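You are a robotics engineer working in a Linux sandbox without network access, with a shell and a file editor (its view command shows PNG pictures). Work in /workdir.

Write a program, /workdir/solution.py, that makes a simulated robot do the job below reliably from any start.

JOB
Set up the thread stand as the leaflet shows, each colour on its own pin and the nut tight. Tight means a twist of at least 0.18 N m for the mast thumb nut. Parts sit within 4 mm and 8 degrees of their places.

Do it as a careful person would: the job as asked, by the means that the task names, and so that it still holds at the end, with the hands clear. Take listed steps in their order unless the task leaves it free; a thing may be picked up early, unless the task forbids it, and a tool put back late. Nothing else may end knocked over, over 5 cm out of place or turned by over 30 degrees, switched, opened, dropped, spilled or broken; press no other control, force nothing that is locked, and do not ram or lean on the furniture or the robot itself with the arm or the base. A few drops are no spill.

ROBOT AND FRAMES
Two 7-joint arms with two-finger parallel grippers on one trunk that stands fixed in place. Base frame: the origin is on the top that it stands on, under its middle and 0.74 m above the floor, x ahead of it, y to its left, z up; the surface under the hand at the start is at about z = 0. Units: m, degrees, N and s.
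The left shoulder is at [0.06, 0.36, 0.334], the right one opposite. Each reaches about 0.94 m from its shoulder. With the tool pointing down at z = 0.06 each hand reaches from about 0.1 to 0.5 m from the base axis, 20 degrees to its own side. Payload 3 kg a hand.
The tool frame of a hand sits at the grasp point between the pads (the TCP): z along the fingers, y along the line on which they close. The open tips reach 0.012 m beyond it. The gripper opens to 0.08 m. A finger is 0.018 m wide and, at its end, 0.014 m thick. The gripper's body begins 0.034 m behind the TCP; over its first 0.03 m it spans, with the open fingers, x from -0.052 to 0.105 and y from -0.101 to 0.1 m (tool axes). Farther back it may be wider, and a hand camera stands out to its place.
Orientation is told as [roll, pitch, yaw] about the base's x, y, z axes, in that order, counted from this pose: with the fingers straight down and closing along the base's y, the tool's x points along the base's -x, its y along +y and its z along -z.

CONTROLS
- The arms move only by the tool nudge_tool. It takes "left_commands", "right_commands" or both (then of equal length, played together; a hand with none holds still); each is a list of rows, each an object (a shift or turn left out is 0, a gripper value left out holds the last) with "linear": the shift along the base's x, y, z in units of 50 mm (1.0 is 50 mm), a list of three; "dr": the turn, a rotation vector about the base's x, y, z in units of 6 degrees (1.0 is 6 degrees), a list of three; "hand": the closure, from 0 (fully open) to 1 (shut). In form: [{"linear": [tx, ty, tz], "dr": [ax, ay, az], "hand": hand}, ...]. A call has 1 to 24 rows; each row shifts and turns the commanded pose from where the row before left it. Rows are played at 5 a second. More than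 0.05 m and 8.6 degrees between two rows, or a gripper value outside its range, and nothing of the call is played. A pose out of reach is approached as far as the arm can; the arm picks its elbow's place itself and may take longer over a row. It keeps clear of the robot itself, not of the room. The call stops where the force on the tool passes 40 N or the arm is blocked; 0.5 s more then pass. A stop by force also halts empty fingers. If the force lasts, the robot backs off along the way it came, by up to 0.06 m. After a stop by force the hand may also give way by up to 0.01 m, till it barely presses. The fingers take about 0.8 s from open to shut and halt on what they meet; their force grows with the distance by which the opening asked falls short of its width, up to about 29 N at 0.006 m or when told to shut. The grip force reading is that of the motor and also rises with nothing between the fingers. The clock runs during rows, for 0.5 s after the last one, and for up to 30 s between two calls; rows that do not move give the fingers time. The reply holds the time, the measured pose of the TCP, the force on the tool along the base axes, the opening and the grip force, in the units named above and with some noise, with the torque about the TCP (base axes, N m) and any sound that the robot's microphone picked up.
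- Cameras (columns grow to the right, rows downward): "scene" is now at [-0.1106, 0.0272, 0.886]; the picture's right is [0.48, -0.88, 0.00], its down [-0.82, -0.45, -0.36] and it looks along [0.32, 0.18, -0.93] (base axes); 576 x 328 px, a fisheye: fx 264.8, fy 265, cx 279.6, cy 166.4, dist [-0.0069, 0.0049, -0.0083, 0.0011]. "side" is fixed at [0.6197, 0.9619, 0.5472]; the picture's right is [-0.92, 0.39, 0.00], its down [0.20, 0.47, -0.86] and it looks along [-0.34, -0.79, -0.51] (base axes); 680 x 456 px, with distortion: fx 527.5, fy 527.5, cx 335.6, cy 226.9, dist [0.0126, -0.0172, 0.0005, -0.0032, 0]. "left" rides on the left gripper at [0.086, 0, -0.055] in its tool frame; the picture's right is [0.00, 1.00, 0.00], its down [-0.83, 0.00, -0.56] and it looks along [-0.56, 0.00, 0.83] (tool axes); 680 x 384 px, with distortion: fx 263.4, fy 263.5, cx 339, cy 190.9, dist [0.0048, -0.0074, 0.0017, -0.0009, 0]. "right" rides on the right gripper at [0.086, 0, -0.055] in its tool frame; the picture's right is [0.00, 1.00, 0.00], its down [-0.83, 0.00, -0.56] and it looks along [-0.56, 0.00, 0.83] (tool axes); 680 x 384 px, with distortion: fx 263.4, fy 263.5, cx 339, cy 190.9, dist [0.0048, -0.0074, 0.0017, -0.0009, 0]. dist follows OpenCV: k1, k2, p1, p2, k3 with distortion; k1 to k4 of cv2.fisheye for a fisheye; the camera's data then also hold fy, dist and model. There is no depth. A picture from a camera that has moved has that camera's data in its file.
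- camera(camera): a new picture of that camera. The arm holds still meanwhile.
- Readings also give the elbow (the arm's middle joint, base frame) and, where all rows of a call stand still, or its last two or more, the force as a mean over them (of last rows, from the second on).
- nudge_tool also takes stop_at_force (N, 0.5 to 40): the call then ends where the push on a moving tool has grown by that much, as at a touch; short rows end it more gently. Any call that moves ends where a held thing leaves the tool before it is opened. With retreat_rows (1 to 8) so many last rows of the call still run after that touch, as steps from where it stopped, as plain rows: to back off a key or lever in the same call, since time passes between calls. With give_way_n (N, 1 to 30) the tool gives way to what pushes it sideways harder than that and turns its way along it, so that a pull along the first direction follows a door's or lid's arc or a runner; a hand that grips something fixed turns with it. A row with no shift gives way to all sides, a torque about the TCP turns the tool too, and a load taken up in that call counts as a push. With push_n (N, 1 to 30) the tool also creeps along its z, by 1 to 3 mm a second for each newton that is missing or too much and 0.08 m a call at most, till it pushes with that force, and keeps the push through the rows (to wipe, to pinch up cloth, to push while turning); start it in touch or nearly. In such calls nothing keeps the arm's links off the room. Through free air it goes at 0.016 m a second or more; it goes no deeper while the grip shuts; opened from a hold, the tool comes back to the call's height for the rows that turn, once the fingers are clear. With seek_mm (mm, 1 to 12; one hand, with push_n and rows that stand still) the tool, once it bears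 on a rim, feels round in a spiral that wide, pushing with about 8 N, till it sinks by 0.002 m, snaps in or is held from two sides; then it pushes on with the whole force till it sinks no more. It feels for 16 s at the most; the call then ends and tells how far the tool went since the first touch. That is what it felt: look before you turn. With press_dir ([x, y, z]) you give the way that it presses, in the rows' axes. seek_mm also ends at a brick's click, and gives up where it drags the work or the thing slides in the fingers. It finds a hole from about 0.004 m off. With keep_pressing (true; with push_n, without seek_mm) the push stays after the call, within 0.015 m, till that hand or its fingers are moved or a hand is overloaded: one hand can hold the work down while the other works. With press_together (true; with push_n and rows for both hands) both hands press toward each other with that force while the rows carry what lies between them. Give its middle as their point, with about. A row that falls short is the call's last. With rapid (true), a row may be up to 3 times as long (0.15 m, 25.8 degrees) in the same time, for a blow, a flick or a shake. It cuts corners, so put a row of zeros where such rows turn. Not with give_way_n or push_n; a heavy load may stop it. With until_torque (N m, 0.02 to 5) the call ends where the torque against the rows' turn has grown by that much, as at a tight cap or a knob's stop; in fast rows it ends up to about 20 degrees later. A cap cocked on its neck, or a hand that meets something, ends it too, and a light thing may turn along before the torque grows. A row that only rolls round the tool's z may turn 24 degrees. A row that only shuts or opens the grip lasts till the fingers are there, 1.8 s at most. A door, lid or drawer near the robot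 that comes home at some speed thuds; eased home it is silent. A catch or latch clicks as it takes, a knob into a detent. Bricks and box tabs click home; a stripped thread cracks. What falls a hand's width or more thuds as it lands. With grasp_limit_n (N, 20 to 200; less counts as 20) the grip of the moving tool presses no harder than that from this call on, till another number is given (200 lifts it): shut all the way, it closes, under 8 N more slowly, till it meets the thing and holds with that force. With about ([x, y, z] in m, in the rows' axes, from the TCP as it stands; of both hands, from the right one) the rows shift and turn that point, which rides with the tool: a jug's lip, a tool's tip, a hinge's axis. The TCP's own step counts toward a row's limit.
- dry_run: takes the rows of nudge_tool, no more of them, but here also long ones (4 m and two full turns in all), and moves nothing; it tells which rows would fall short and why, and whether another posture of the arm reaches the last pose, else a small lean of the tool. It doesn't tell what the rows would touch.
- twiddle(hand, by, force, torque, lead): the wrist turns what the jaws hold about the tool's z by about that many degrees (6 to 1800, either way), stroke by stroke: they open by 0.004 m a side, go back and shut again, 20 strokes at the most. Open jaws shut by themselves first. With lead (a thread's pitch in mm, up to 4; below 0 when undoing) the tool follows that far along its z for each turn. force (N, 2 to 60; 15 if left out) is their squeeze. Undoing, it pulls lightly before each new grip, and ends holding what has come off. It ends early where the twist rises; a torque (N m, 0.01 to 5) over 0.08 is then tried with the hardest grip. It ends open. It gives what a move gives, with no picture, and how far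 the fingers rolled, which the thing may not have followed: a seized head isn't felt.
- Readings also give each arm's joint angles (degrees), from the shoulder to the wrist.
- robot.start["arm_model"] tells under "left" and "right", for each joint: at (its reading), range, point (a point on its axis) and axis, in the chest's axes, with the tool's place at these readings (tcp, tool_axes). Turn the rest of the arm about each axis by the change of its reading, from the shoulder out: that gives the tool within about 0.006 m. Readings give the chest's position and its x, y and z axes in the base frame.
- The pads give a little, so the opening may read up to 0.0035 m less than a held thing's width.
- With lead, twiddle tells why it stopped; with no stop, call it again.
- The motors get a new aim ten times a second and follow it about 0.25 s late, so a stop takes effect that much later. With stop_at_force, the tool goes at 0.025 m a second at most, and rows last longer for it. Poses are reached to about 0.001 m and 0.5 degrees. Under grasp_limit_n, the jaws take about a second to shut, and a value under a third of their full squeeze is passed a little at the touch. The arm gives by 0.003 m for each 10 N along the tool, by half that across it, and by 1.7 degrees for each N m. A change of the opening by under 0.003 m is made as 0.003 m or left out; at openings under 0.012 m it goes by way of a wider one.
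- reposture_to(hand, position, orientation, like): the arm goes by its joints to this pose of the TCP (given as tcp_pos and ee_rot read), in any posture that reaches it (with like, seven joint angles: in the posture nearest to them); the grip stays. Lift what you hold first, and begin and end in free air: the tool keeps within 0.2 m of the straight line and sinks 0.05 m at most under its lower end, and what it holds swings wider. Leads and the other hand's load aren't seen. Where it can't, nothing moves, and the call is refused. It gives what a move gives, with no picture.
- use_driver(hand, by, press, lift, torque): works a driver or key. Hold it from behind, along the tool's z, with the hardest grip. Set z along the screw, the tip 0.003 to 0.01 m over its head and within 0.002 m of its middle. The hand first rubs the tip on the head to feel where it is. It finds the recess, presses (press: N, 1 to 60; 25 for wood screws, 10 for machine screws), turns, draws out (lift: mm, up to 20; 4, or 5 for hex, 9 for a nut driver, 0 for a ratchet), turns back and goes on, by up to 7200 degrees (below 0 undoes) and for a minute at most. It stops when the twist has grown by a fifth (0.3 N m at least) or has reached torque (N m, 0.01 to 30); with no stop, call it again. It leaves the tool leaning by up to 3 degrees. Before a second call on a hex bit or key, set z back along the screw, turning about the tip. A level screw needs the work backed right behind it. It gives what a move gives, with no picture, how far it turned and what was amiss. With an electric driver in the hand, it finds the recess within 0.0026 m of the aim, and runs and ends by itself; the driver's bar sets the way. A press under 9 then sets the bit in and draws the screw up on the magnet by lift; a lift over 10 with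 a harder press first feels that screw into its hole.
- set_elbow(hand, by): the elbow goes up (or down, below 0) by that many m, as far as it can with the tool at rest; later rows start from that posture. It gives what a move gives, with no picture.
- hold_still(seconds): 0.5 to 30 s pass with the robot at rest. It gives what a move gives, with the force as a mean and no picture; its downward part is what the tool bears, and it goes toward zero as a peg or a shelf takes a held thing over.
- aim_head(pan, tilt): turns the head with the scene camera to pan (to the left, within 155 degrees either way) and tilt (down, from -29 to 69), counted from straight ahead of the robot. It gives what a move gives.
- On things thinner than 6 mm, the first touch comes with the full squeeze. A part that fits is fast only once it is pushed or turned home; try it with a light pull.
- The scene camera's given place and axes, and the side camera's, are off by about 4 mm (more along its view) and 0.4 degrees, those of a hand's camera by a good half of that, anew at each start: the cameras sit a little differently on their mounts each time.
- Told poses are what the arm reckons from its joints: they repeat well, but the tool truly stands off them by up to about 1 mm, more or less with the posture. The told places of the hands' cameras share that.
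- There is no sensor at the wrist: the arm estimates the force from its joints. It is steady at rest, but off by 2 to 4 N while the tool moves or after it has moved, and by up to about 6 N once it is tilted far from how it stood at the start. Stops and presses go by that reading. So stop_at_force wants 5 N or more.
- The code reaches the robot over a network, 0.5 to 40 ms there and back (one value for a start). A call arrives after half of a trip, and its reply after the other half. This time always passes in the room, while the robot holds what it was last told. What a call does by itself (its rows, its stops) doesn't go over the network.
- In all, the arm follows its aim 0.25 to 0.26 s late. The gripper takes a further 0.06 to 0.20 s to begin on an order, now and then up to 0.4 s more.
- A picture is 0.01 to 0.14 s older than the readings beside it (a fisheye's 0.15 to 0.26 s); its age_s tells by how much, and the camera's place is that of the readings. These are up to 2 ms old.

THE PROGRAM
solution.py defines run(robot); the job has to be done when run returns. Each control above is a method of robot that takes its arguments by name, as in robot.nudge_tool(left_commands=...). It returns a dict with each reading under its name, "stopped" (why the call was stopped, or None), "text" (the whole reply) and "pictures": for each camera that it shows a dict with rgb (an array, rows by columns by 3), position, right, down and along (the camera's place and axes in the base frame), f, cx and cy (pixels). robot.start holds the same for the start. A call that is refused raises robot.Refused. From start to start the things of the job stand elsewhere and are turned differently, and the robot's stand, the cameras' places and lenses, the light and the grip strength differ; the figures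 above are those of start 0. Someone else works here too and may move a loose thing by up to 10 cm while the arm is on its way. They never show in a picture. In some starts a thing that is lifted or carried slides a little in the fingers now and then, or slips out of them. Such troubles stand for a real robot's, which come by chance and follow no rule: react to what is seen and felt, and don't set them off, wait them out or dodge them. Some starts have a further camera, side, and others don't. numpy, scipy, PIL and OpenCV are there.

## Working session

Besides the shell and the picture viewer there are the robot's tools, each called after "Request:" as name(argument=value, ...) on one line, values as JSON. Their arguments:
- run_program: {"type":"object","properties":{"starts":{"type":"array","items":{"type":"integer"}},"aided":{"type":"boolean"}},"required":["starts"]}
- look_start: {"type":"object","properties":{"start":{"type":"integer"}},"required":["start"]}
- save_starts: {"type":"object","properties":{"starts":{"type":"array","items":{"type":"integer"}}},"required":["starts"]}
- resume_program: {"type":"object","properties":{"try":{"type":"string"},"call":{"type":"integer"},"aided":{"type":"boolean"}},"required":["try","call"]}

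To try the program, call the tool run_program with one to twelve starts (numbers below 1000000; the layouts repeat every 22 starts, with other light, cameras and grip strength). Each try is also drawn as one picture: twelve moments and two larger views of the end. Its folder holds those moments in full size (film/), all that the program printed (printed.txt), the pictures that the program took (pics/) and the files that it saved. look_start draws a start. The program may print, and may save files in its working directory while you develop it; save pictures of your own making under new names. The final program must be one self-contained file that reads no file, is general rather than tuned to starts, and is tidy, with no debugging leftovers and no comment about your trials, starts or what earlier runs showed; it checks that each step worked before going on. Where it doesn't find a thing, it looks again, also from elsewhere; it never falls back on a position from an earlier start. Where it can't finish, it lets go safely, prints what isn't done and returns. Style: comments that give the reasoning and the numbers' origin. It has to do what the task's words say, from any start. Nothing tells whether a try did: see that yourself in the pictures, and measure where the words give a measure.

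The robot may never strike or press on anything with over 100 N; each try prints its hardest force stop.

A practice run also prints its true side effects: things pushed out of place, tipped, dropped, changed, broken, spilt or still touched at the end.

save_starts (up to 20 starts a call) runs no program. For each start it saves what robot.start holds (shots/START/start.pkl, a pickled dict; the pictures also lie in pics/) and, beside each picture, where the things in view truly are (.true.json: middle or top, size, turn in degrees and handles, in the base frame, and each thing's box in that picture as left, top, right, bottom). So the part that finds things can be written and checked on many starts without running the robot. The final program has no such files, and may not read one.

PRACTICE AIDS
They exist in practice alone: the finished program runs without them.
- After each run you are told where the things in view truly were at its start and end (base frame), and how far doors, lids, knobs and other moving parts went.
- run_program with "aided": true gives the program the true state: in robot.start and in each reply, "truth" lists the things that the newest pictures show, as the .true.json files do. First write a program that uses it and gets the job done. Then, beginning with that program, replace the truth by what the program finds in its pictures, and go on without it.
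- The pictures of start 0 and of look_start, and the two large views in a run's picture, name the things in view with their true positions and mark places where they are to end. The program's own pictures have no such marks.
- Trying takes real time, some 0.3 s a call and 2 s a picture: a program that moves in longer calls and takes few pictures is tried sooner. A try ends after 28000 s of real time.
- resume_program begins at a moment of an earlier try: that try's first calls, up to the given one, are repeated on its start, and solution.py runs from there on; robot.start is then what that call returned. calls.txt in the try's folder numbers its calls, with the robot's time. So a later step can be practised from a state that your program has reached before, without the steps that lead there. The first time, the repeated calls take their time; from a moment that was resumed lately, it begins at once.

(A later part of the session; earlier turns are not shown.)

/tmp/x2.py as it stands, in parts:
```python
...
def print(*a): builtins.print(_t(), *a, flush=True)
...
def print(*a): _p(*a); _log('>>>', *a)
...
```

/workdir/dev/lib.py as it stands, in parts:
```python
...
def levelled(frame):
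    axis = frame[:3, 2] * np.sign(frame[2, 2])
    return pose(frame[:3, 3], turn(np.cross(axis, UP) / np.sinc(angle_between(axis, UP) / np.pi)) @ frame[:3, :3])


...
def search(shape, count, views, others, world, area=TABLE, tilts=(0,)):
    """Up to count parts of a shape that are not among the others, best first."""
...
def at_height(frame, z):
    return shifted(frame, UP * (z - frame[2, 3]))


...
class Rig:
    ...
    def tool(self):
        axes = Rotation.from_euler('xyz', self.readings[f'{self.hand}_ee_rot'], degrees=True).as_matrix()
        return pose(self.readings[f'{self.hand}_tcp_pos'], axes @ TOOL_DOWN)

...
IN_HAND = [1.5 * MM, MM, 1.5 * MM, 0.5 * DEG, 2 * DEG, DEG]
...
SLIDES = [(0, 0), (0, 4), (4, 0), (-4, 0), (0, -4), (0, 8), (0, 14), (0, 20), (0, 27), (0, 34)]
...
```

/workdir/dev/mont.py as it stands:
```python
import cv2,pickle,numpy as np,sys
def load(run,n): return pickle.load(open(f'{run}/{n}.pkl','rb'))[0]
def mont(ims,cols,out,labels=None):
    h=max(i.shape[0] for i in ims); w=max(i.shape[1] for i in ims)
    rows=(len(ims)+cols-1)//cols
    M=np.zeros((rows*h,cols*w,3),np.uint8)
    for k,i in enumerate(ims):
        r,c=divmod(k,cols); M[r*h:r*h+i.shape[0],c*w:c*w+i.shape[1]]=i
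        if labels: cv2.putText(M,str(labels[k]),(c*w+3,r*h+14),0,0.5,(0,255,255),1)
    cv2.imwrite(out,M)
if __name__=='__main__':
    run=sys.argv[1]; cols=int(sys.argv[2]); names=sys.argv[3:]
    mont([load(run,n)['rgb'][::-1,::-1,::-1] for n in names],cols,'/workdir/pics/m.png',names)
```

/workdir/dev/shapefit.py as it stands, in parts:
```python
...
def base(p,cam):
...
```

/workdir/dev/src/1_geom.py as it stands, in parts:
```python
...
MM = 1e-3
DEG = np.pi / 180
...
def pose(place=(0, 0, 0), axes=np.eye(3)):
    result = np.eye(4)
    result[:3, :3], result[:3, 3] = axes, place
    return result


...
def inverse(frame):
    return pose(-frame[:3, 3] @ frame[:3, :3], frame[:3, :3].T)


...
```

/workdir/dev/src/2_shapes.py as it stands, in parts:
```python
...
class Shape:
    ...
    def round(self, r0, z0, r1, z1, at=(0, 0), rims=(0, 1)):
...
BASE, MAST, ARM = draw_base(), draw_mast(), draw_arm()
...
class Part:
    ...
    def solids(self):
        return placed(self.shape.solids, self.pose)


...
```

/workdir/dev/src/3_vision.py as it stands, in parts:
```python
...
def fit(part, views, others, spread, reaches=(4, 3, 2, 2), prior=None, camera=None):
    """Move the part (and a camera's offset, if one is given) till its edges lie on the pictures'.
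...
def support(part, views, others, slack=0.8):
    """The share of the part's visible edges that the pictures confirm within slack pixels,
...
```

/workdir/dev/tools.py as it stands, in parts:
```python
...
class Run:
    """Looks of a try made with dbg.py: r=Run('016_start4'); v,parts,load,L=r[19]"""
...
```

```bash
cd /workdir; cat > /tmp/c.py <<'EOF'
import glob,re
for f in sorted(glob.glob('runs/03[0-9]*/log.txt')):
    on=False;out=[]
    for l in open(f):
        if 'PLAN' in l: on='upper guide' in l
        if not on: continue
        m=re.search(r'LOAD \d+ (\S+) hold \[([^\]]*)\]',l)
        if m: hz=m[2].split()[2]
        m=re.search(r'THREAD (\w+) height (\S+)',l)
        if m: out.append(f'hold {hz} {m[1][0]} h{m[2]}')
        m=re.search(r'SITS (\w+).*off (.*?\])',l)
        if m: out.append(f'sits {m[1][0]} {m[2]}')
    if out: print(f.split('/')[1],*out)
EOF
python3 /tmp/c.py | cut -c1-150
cd dev; export OMP_NUM_THREADS=1; cat > /tmp/b.py <<'EOF'
from tools import *
import os
TR={155:(355,50),156:(355,-50),157:(355,-50),158:(416,143),159:(355,50),160:(356,-4),161:(384,-145),162:(352,-145),163:(369,149),165:(412,-5),166:(366,58),167:(355,50)}
for s,tr in TR.items():
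    r=Run(f'038_start{s}');on=False;prev=None;ns=None
    for l in open(r.dir+'/log.txt'):
        if 'PLAN' in l: on='-> mast' in l
        m=re.search(r'TRACK \[([^\]]*)\] base \[([^\]]*)\]',l)
        if m and not on: prev=np.array(m[2].split(),float)
        if m and on and ',' in m[1]: ns=[int(x) for x in m[1].split(',')];got=np.array(m[2].split(),float);break
    vs=[]
    for n in ns:
        v,parts,load,l=r[n];v.screens=np.r_[v.screens,load.solids()];vs.append(v)
    v,parts,load,l=r[ns[0]];base=[p for p in parts if p.shape is BASE][0];others=[p for p in parts if p is not base and p is not load]
    out=[]
    for sd in (1,.3,.1):
        p=Part(BASE,at_height(levelled(base.pose),prev[2]*MM));fit(p,vs,others,[.02,.02,sd*MM,.3*DEG,.3*DEG,10*DEG],(8,5,3,2,2));out.append(p.pose[:3,3]*1e3-prev)
    print(s,l['hand'],'prev-true',prev-[*tr,0],'got-prev',got-prev,*out,round(support(p,vs,others,1.5)[0],2))
EOF
PYTHONPATH=$PYTHONPATH:. python3 /tmp/b.py
```

```text
030_start72 hold 11.6 T h1.2 sits T [-0.1 -0.2  0.8]
030_start74 hold 8. F h4.5 hold 7.7 F h4.2 hold 8.2 F h5.4 hold 8. F h20.4 hold 8. F h20.3 hold 7.8 F h20.6 hold 7.7 F h5.3 hold 7.7 F h4.1 hold 7.7 F
030_start75 hold 9.5 T h3.7 sits T [ 0.2 -0.2  0.7]
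030_start76 hold 11.8 T h3.7 sits F [2.  0.6 6.6] sits T [-0.9  1.2  0.5]
030_start77 hold 11.2 T h3.1 sits T [ 0.1 -0.1  1.5]
030_start78 hold 11.3 T h1.8 sits T [-0.  -0.4  0.4]
030_start91 hold 11.6 T h1.7 sits T [ 0.  -0.5  0.8]
031_start70 hold 8.1 T h4.3 sits T [-0.3  0.   0.9]
031_start71 hold 12.9 T h0.2 sits T [ 0.3 -0.2  0.8]
031_start79 hold 12. T h1.3 sits T [-0.3  0.1 -0.4]
031_start80 hold 8.3 T h5.3 sits T [-0.3 -0.  -0.7]
031_start81 hold 8.3 T h4.6 sits T [-0.1  0.2  1.2]
031_start83 hold 12.2 T h0.6 sits T [-0.3 -0.1  1.4]
031_start85 hold 11.1 T h3.5 sits T [0.2 0.4 1.4]
031_start86 hold 9.2 T h2.6 sits T [-0.2  0.  -0.1]
031_start87 hold 11.9 T h1.8 sits T [0.5 0.2 0.1]
031_start95 hold 8.7 T h3.7 sits T [ 0.3 -0.3  0.6]
032_start104 hold 8.7 T h3.7 sits T [-0.   0.4  1.2]
032_start105 hold 16. T h-1.3 sits T [-0.7  0.4  1.2]
032_start113 hold 11.7 T h2.0 sits T [-0.5  0.2  1.1]
032_start96 hold 8.6 T h3.6 sits T [-0.2  0.4  1.7]
032_start98 hold 14.6 T h0.2 sits T [ 0.4 -0.5  1.1]
035_start120 hold 12. T h1.2 sits T [ 0.2  0.8 -0.2]
036_start132 hold 8.7 T h4.3 sits T [-0.   0.3  0.8]
036_start150 hold 11.8 T h2.3 sits T [-0.2  0.2  1.7]
037_start134 hold 11.5 T h2.5 sits T [ 0.3 -0.4  1.8]
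038_start155 hold 7.7 T h5.2 sits T [-0.  -0.   1.3]
038_start156 hold 11.6 T h2.2 sits T [-0.3 -0.3  0.8]
038_start157 hold 12.7 T h2.1 sits T [0.2 0.4 1.8]
038_start158 hold 8.3 T h4.1 sits T [ 0.2 -0.9  1.5]
038_start159 hold 12.5 T h0.6 sits T [-0.1  0.1  0.3]
038_start160 hold 11.7 T h1.7 sits T [ 0.7 -0.3  0.9]
038_start161 hold 7.9 T h4.4 sits T [-0.   0.1  0.7]
038_start162 hold 7.7 T h4.7 sits T [0.3 0.3 0.6]
038_start163 hold 10.3 T h2.6 sits T [0.1 0.3 0.4]
038_start165 hold 11.5 T h2.6 sits T [ 0.3 -0.2  1.5]
038_start166 hold 14.6 T h-0.2 sits T [ 0.  -0.5 -0.4]
155 right prev-true [ 1.3 -1.   1.9] got-prev [-0.9  0.7  0.1] [-0.9  0.7  0.3] [-0.9  0.7  0. ] [-0.9  0.7  0. ] 0.9
156 right prev-true [-1.  -0.2  0.1] got-prev [ 0.1 -0.2  0. ] [ 0.1 -0.1  0. ] [ 0.1 -0.1  0. ] [ 0.1 -0.1  0. ] 0.87
157 right prev-true [ 0.5 -0.7  0.9] got-prev [0.1 0.6 0.1] [0.1 0.6 0.2] [0.1 0.6 0. ] [0.1 0.6 0. ] 0.84
158 right prev-true [ 0.8 -0.4 -1.8] got-prev [-0.4 -0.7 -0.1] [-0.4 -0.8  0. ] [-0.4 -0.7 -0. ] [-0.4 -0.7 -0. ] 0.74
159 right prev-true [-0.1  0.2 -2.5] got-prev [ 1.2  1.4 -0.1] [ 1.2  1.4 -0.1] [ 1.2  1.4 -0. ] [ 1.2  1.4 -0. ] 0.86
160 right prev-true [0.2 0.2 1. ] got-prev [ 0.   0.5 -0.3] [ 0.   0.5 -0.1] [ 0.1  0.5 -0. ] [ 0.1  0.5 -0. ] 0.89
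161 right prev-true [0.7 0.  1.3] got-prev [-0.1  0.7 -0.4] [-0.1  0.7 -0.3] [-0.   0.6 -0.1] [ 0.   0.6 -0. ] 0.81
162 right prev-true [-1.1 -0.1 -0.4] got-prev [0.5 0.3 0.1] [0.4 0.2 0.1] [0.5 0.3 0. ] [0.5 0.3 0. ] 0.83
163 right prev-true [0.9 0.3 0.9] got-prev [-1.   0.   0.6] [-1.   0.   0.5] [-0.9  0.1  0.1] [-0.8  0.1  0. ] 0.85
165 right prev-true [-0.2  1.3  0.6] got-prev [-0.4 -0.2  0.5] [-0.4 -0.2  0.5] [-0.3 -0.3  0.1] [-0.3 -0.3  0. ] 0.85
166 right prev-true [ 1.1 -0.2  0.7] got-prev [-1.1  0.2  0.2] [-1.1  0.2  0.2] [-1.   0.2  0. ] [-1.   0.2  0. ] 0.88
167 right prev-true [-0.3 -1.6 -0.9] got-prev [0.6 0.5 0.3] [0.6 0.5 0.4] [0.6 0.6 0.1] [0.6 0.6 0. ] 0.84
```

```bash
cd /workdir/dev; export OMP_NUM_THREADS=1; cat > /tmp/b.py <<'EOF'
from tools import *
for name,ns in (('038_start159',(72,73,75,78,82,83)),('038_start165',(71,72,73)),('038_start166',(113,115))):
    r=Run(name)
    grasp=r.L[ns[0] if name[-1]!='6' else 111]['hold']
    for n in ns:
        v,parts,load,l=r[n];tool=l['tool']
        slides=[pose(np.array([x,0,z])*MM) for x,z in SLIDES]
        holds=[grasp,l['hold']]+[grasp@inverse(s) for s in slides[1:6]]
        out=[];t=time.process_time()
        for h in holds:
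            p=Part(load.shape,tool@inverse(h));fit(p,[v],[],(tool[:3,:3],IN_HAND),(8,5,3,2,2));s=support(p,[v],[],1.5)[0]
            hh=inverse(p.pose)@tool;out.append(f'{hh[0,3]*1e3:.1f},{hh[2,3]*1e3:.1f}:{s:.2f}')
        print(name[-3:],n,*out,f'{time.process_time()-t:.2f}s')
EOF
PYTHONPATH=$PYTHONPATH:. python3 /tmp/b.py
```

```text
159 72 6.2,187.3:0.76 6.2,187.3:0.76 -3.1,195.5:0.91 -1.5,194.2:0.90 -3.5,192.7:0.84 -2.7,190.0:0.74 -1.4,200.0:0.76 0.05s
159 73 6.1,187.4:0.74 6.5,187.0:0.73 -0.8,193.7:0.91 -2.4,194.6:0.90 1.9,189.9:0.89 2.2,189.5:0.89 -2.1,199.6:0.70 0.04s
159 75 6.4,187.1:0.76 6.5,187.0:0.76 -2.6,195.0:0.86 -0.9,193.3:0.87 1.7,190.0:0.90 2.2,189.4:0.90 -3.1,197.2:0.72 0.04s
159 78 6.5,187.3:0.72 7.0,186.8:0.75 -2.3,194.9:0.84 -0.1,192.9:0.85 6.2,187.6:0.71 6.9,186.9:0.74 -4.1,197.4:0.82 0.04s
159 82 -2.1,194.8:0.83 -2.0,194.6:0.83 -2.5,195.2:0.85 -1.9,194.5:0.87 2.1,190.1:0.82 -2.2,190.7:0.74 -3.3,199.3:0.72 0.04s
159 83 2.8,190.0:0.79 -1.9,195.0:0.86 -2.1,195.3:0.84 -1.6,194.7:0.87 3.4,189.5:0.78 -3.1,189.5:0.70 -2.4,200.0:0.75 0.04s
165 71 -0.6,193.5:0.91 -0.6,193.5:0.91 -0.7,191.8:0.87 -0.7,191.3:0.87 -1.2,186.1:0.74 -1.1,185.7:0.71 -0.6,197.2:0.74 0.04s
165 72 -0.9,193.0:0.92 -0.9,193.9:0.93 -0.9,193.5:0.91 -0.8,193.0:0.92 -1.4,186.6:0.81 -1.4,186.2:0.80 -0.8,199.3:0.76 0.04s
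165 73 -0.8,193.6:0.94 -0.8,195.2:0.91 -0.8,192.1:0.93 -0.8,191.5:0.93 -0.9,190.8:0.84 -1.3,186.1:0.78 -0.7,197.9:0.76 0.04s
166 113 -1.3,10.1:0.71 -1.7,16.2:0.89 -1.6,16.3:0.90 -5.1,11.9:0.56 3.5,16.2:0.40 -0.2,3.3:0.51 -1.4,17.5:0.90 0.04s
166 115 -1.2,11.0:0.73 -1.2,16.1:0.90 -1.2,16.1:0.89 -4.6,12.0:0.57 4.0,14.6:0.32 -0.2,2.2:0.58 -1.0,17.4:0.91 0.04s
```

```bash
cd /workdir; wc -l dev/src/*.py
```

```text
   140 dev/src/1_geom.py
   180 dev/src/2_shapes.py
   249 dev/src/3_vision.py
   153 dev/src/4_search.py
   133 dev/src/5_arm.py
   255 dev/src/6_room.py
   154 dev/src/7_grips.py
   187 dev/src/8_rig.py
   260 dev/src/9a_watch.py
   431 dev/src/9b_job.py
  2142 total
```

```bash
cd /workdir/dev; cat src/9a_watch.py
```

```text
# ------------------------------------------------------------- keeping watch

# In the order in which they are searched for: what is tall hides what is low.
COUNTS = {BASE: 1, MAST: 1, CONE: 4, HOLDER: 4, ARM: 2, PAD: 4, NUT: 1, SPACER: 1}
GONE = 0.3  # a part that the picture supports less than this is not where it was
STRIPS = {'right': (-0.42, -0.22, -0.02), 'left': (0.08, 0.3, 0.52)}  # y of the overview's pictures
# The threads, on a cone's shoulder: brightness against the table, and blue against green.
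THREADS = {'black cone': (0.19, 1.05), 'green cone': (0.29, 0.61), 'khaki cone': (0.66, 0.71), 'white cone': (0.9, 1.0)}
SHOULDER = Shape.circle(18.5, 101.6, count=24)[0]
# How far a part may be from where it is thought to be: in the jaws (tool's axes), the mast in its
# socket, and a part on its pin.
IN_HAND = [1.5 * MM, MM, 1.5 * MM, 0.5 * DEG, 2 * DEG, DEG]
IN_SOCKET = [1.5 * MM, 1.5 * MM, 0.7 * MM, 0.5 * DEG, 0.5 * DEG, 2 * DEG]
ON_PIN = [1.5 * MM, 1.5 * MM, 4 * MM, DEG, DEG, 4 * DEG]
# Where fits begin (mm): for a load, along the tool's x and z; for the mast's top, along its x and y.
SLIDES = [(0, 0), (0, 4), (4, 0), (-4, 0), (0, -4), (0, 8), (0, 14), (0, 20), (0, 27), (0, 34)]
SWAYS = [(0, 0), (2.5, 0), (-2.5, 0), (0, 2.5), (0, -2.5)]


def around(point, reach):
    return point[0] - reach, point[0] + reach, point[1] - reach, point[1] + reach


def thread_misfit(cone, name):
    level, blue = np.median(cone.tints, axis=0) if cone.tints else THREADS[name]
    return (np.log(level / THREADS[name][0]) / 0.3) ** 2 + ((blue - THREADS[name][1]) / 0.08) ** 2


class Watch(Rig):
    """Finds the parts, and keeps track of them."""

    def __init__(self, robot):
        super().__init__(robot)
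        self.steps = leaflet()
        self.seats = [seat for step in self.steps for seat in step]
        self.overviews = 0
        self.astray = False  # the stand has been missed at its place

    def known(self, shape):
        return [part for part in self.world.parts if part.shape is shape]

    def loose(self, shape):
        return [part for part in self.known(shape) if all(seat.part is not part for seat in self.seats)]

    def carrier(self, seat):
        return self.known(seat.carrier)[0]

    def place_of(self, seat):
        return self.carrier(seat).pose @ seat.local

    def in_view(self, part):
        """What may hide a part; a load is among each picture's own screens."""
        return [other for other in self.world.parts + self.world.screens if other is not part and other is not self.load]

    def relocate(self, part, frame):
        """All that is on the stand moves with the base, and what is on the mast with that."""
        change = frame @ inverse(part.pose)
        for seat in self.seats:
            if seat.part and part.shape in (BASE, seat.carrier):
                seat.part.pose = change @ seat.part.pose
        part.pose = frame

    def views_from(self, stations):
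        """A picture from each list of alternative tool poses, as far as the arm gets there."""
        views = []
        for tools in stations:
            try:
                self.go_to_any(tools)
                views.append(self.look())
            except Mishap as mishap:
                print(f'A picture is left out: {mishap}')
        return views

    def overview(self, hand, pitch):
        """Pictures of this hand's half of the table, from other places each time."""
        dx, dy = -0.05 * np.sin(2.4 * self.overviews), 0.06 * np.sin(1.3 * self.overviews)
        x = 0.5 - 0.18 * pitch / 20 + dx
        self.use(hand)
        self.set_gap(0.08)
        strips = sorted(STRIPS[hand], key=lambda y: abs(y - self.tool[1, 3]))
        return self.views_from([[viewpoint((x + ahead, share * y + dy, 0), 0.41 - pitch * MM + higher, pitch=pitch)
                                 for share in (1, 0.85) for ahead in (0, 0.05) for higher in (0, 0.03)]
                                for y in strips])

    def overviews_by_both(self):
        """Steeply down, which shows the flat parts best; aslant, for the tall ones; and back toward the robot."""
        pitches = (20, 0, 40)
        rows = [{pitch: self.overview(hand, pitch) for pitch in sorted(pitches)} for hand in (self.hand, other_hand(self.hand))]
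        self.overviews += 1
        return [view for pitch in pitches for row in rows for view in row[pitch]]

    def views_round(self, point, away):
        """Two pictures of a spot, with the hand turned far apart; or, near the robot, from over either side."""
        return self.views_from([[viewpoint(point, away + more, side * yaw) for more in (0, 0.05, 0.1) for yaw in (60, 80, 40, 20)]
                                + [viewpoint(point + [0.03, side * aside, 0], 0.35, pitch=34) for aside in (0.12, 0.06)]
                                for side in (1, -1)])

    def find(self, shape, views, area=TABLE):
        """Add those parts of a shape that are missing, as far as the pictures show them."""
        count, others, found = COUNTS[shape] - len(self.known(shape)), self.in_view(None), []
        if shape in (CONE, ARM):  # these are laid out on the left: those pictures first, to save time
            views = sorted(views, key=lambda view: view.camera is not self.cameras['left'])
        # A leaning part is sought only near where one was lost. In a single picture, too much passes for one.
        for tilts in filter(None, [(0,), FALLEN.get(shape), area != TABLE and LEANING.get(shape)][:len(views)]):
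            doubt = shape is NUT and tilts is FALLEN[NUT]  # from afar, a nut on its side passes for a standing one
            if count and (doubt or sum(part.score > SURE for part in found) < count):
                found = distinct(found + search(shape, count, views, others, self.world, area, tilts))[:count]
        if found and shape in self.world.lost:
            found[0].tints = self.world.lost.pop(shape).tints
        for part in found:  # seen from afar, a part may seem to be sunk into the table
            sunk = min(0, room_left(carry(part.pose[None], part.shape.bulk), self.world.floors)[0])
            part.pose = shifted(part.pose, -UP * sunk)
        self.world.parts += found
        for view in views if shape is CONE else []:
            self.note_threads(view)

    def note_threads(self, view):
        for cone in self.loose(CONE):
            spots = carry(cone.pose, SHOULDER)
            spots = spots[view.sees(spots, solids_of(self.world.parts))]
            if len(spots) > 8 and tilt(cone.pose) < 20 * DEG:
                rgb = np.median(view.colours(spots), axis=0) + 1
                cone.tints.append((rgb.mean() / view.light, rgb[2] / rgb[1]))

    def calibrate(self, away, views):
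        """Fit each camera's offset on its mount, together with the base, which it sees from two more
        sides for this. Those pictures are added to the views."""
        base = self.known(BASE)[0]
        for hand in (self.hand, other_hand(self.hand)):
            self.use(hand)
            for view in self.views_round(base.middle, away):
                self.watch(view)
                views.append(view)
            own = [view for view in views if view.camera is self.cameras[hand]]
            fit(base, own, self.in_view(base), LEVEL, (8, 6, 4, 3, 2, 2),
                prior=at_height(levelled(base.pose), 0), camera=self.cameras[hand])

    def find_mast(self, views):
        """Its rest stands at the back, well to the right of the base. Straight edges of other things
        may pass for it, so it has to be borne out from two more sides."""
        area, refuted = (0.3, TABLE[1], TABLE[2], self.known(BASE)[0].pose[1, 3] - 0.12), []
        for _ in range(3):
            for mast in search(MAST, 1, views, self.world.parts + refuted, self.world, area):
                self.use('right')
                near, rest = self.views_round(mast.middle, 0.28), Part(RACK, mast.pose)
                if near and settle(mast, near, self.world.parts + [rest], self.world)[0] > FOUND:
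                    self.world.parts.append(mast)
                    self.world.furnish(mast)
                    return
                refuted.append(mast)

    def survey(self):
        """Find the base and calibrate on it; find the mast, which tells where the furniture is;
        calibrate from nearer by; and find the rest."""
        for self.hand in HANDS:  # a hand may start close to the wall or low over the mast
            self.feel_to(pose([min(self.tool[0, 3], 0.5), self.tool[1, 3], 0.29], self.tool[:3, :3]))
        self.use(other_hand(self.hand))
        while not self.known(MAST):
            if self.overviews == 3:
                raise Unfinished('the base or the mast was not found')
            views = self.overviews_by_both()
            of_base = views.copy()
            self.find(BASE, views)
            if self.known(BASE):
                self.calibrate(0.38, of_base)  # from there, the hand is over all that might be in the way
                self.find_mast(sorted(views, key=lambda view: view.tool[2, 2]))  # the slanting views first
        self.calibrate(0.25, of_base)
        for _ in range(2):
            for shape in COUNTS:
                self.find(shape, views)
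            if len(self.world.parts) == sum(COUNTS.values()) or self.overviews > 1:
                break
            views = self.overviews_by_both()

    def hunt(self, shape, wanted):
        """Look for a part where it was lost; and all over the table, if fewer are at hand than are wanted."""
        if shape in self.world.lost:
            spot = self.world.lost[shape].middle * [1, 1, 0]
            spot[0] = np.clip(spot[0], 0.2, 0.5)
            self.use('left' if spot[1] > 0 else 'right')
            self.set_gap(0.08)
            above = [viewpoint(spot + [ahead, 0, 0], away, pitch=34) for away in (0.33, 0.38) for ahead in (0, 0.05)]
            self.find(shape, self.views_from([above]) + self.views_round(spot, 0.3), around(spot, 0.2))
        for _ in range(2):
            if len(self.loose(shape)) < wanted:
                self.find(shape, self.overviews_by_both())
        if len(self.loose(shape)) < wanted:
            raise Unfinished(f'a {shape.name} was not found')

    def hunt_stand(self):
        """Look all over the table for the base, which takes along all that is on it."""
        base, self.astray = self.known(BASE)[0], False
        others = [part for shape in COUNTS for part in self.loose(shape) if part is not base]
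        for again in search(BASE, 1, self.overviews_by_both(), others, self.world):
            self.relocate(base, again.pose)

    def watch(self, view):
        """Follow those loose things in the picture that someone has moved."""
        for part in [part for shape in COUNTS for part in self.loose(shape) if part is not self.load]:
            if distance(part.pose, view.pose) > 0.42:
                continue
            others = self.in_view(part)
            score, shown = best_fit(Part(part.shape, part.pose), [view], others, [(part.pose, LEVEL, 0)], (5, 3, 2), 1.3)
            if shown > 0.5 and score < GONE + 0.1:
                for again in search(part.shape, 1, [view], others, self.world, around(part.middle, 0.13)):
                    if again.score > score + 0.25:
                        self.relocate(part, again.pose)
        self.note_threads(view)

    def sighting(self, part, views, starts, spread, needed=True):
        """Where close pictures show a part of the stand; None if they show too little of it."""
        probe, trials = Part(part.shape, None), [(start, spread, 0) for start in starts]
        score, shown = best_fit(probe, views, self.in_view(part), trials, (8, 5, 3, 2, 2), 1.5, enough=0.75)
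        if needed and score < GONE and shown > 0.3 * len(views):
            self.astray = True
            raise Mishap(f'the {part.shape.name} is not where it was')
        return probe.pose if score > GONE and shown > 0.25 else None

    def track(self, seat, views):
        """Fit the base to close pictures; and for a seat on the mast, which has play in its socket,
        also the mast. Once a guide arm hides it, that arm's middle tells where its top is."""
        base = self.known(BASE)[0]
        frame = self.sighting(base, views, [levelled(base.pose)], LEVEL, needed=seat.carrier is BASE)
        if frame is not None:
            self.relocate(base, frame)
        if seat.carrier is MAST:
            socket, *arms = [other for other in self.seats[:self.seats.index(seat)] if other.shape in (MAST, ARM)]
            upright = self.place_of(socket)
            mark, start = (arms[-1].part, upright @ arms[-1].local) if arms else (socket.part, upright)
            sways = [pose(np.array([x, y, 0]) * MM, about_z(yaw * DEG)) for yaw in (0, 2.5, -2.5) for x, y in SWAYS]
            frame = self.sighting(mark, views, [start @ sway for sway in sways], IN_SOCKET)
            if frame is not None:
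                self.relocate(socket.part, shifted(upright, (frame - start)[:3, 3]) if arms else frame)

    def look_at_load(self):
        """A picture, from which the load's place in the jaws is measured: it may have slid."""
        view, tool = self.look(), self.tool
        # The foam pads squash; the fingers' own pads give 1.4 mm on them.
        part = Part(PAD.squeezed(self.gap + 1.4 * MM, self.grasp[:3, 1]) if self.load.shape is PAD else self.load.shape, None)
        slides = [pose(np.array([x, 0, z]) * MM, about_y(angle * DEG))
                  for angle in (0, 8, -8, 16, -16) for x, z in SLIDES]
        holds = [self.grasp, self.hold] + [self.grasp @ inverse(slide) for slide in slides[1:]]
        trials = [(tool @ inverse(hold), (tool[:3, :3], IN_HAND), 0.05 * (index == 0)) for index, hold in enumerate(holds)]
        self.load.score, _ = best_fit(part, [view], [], trials, (8, 5, 3, 2, 2), slack=1.5, enough=SURE)
        if part.score < GONE:
            raise Mishap(f'the {part.shape.name} is not seen in the jaws')
        self.load.pose, self.hold = part.pose, inverse(part.pose) @ tool
        view.screens = np.r_[view.screens, part.solids()]
        return view

    def sits(self, seat, views):
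        """Fit the seat's part, at any height on its pin. True if it is home."""
        part, place = seat.part, self.place_of(seat)
        trials = [(shifted(place, UP * height), ON_PIN, 0.1 * (height == 0))
                  for height in np.arange(0, seat.entry, 5 * MM)]
        score, _ = best_fit(part, views, self.in_view(part), trials, (6, 4, 3, 2), 1.5, enough=SURE)
        if score < GONE or distance(part.pose, place) > 4 * MM:
            return False
        part.pose = place
        return True
```

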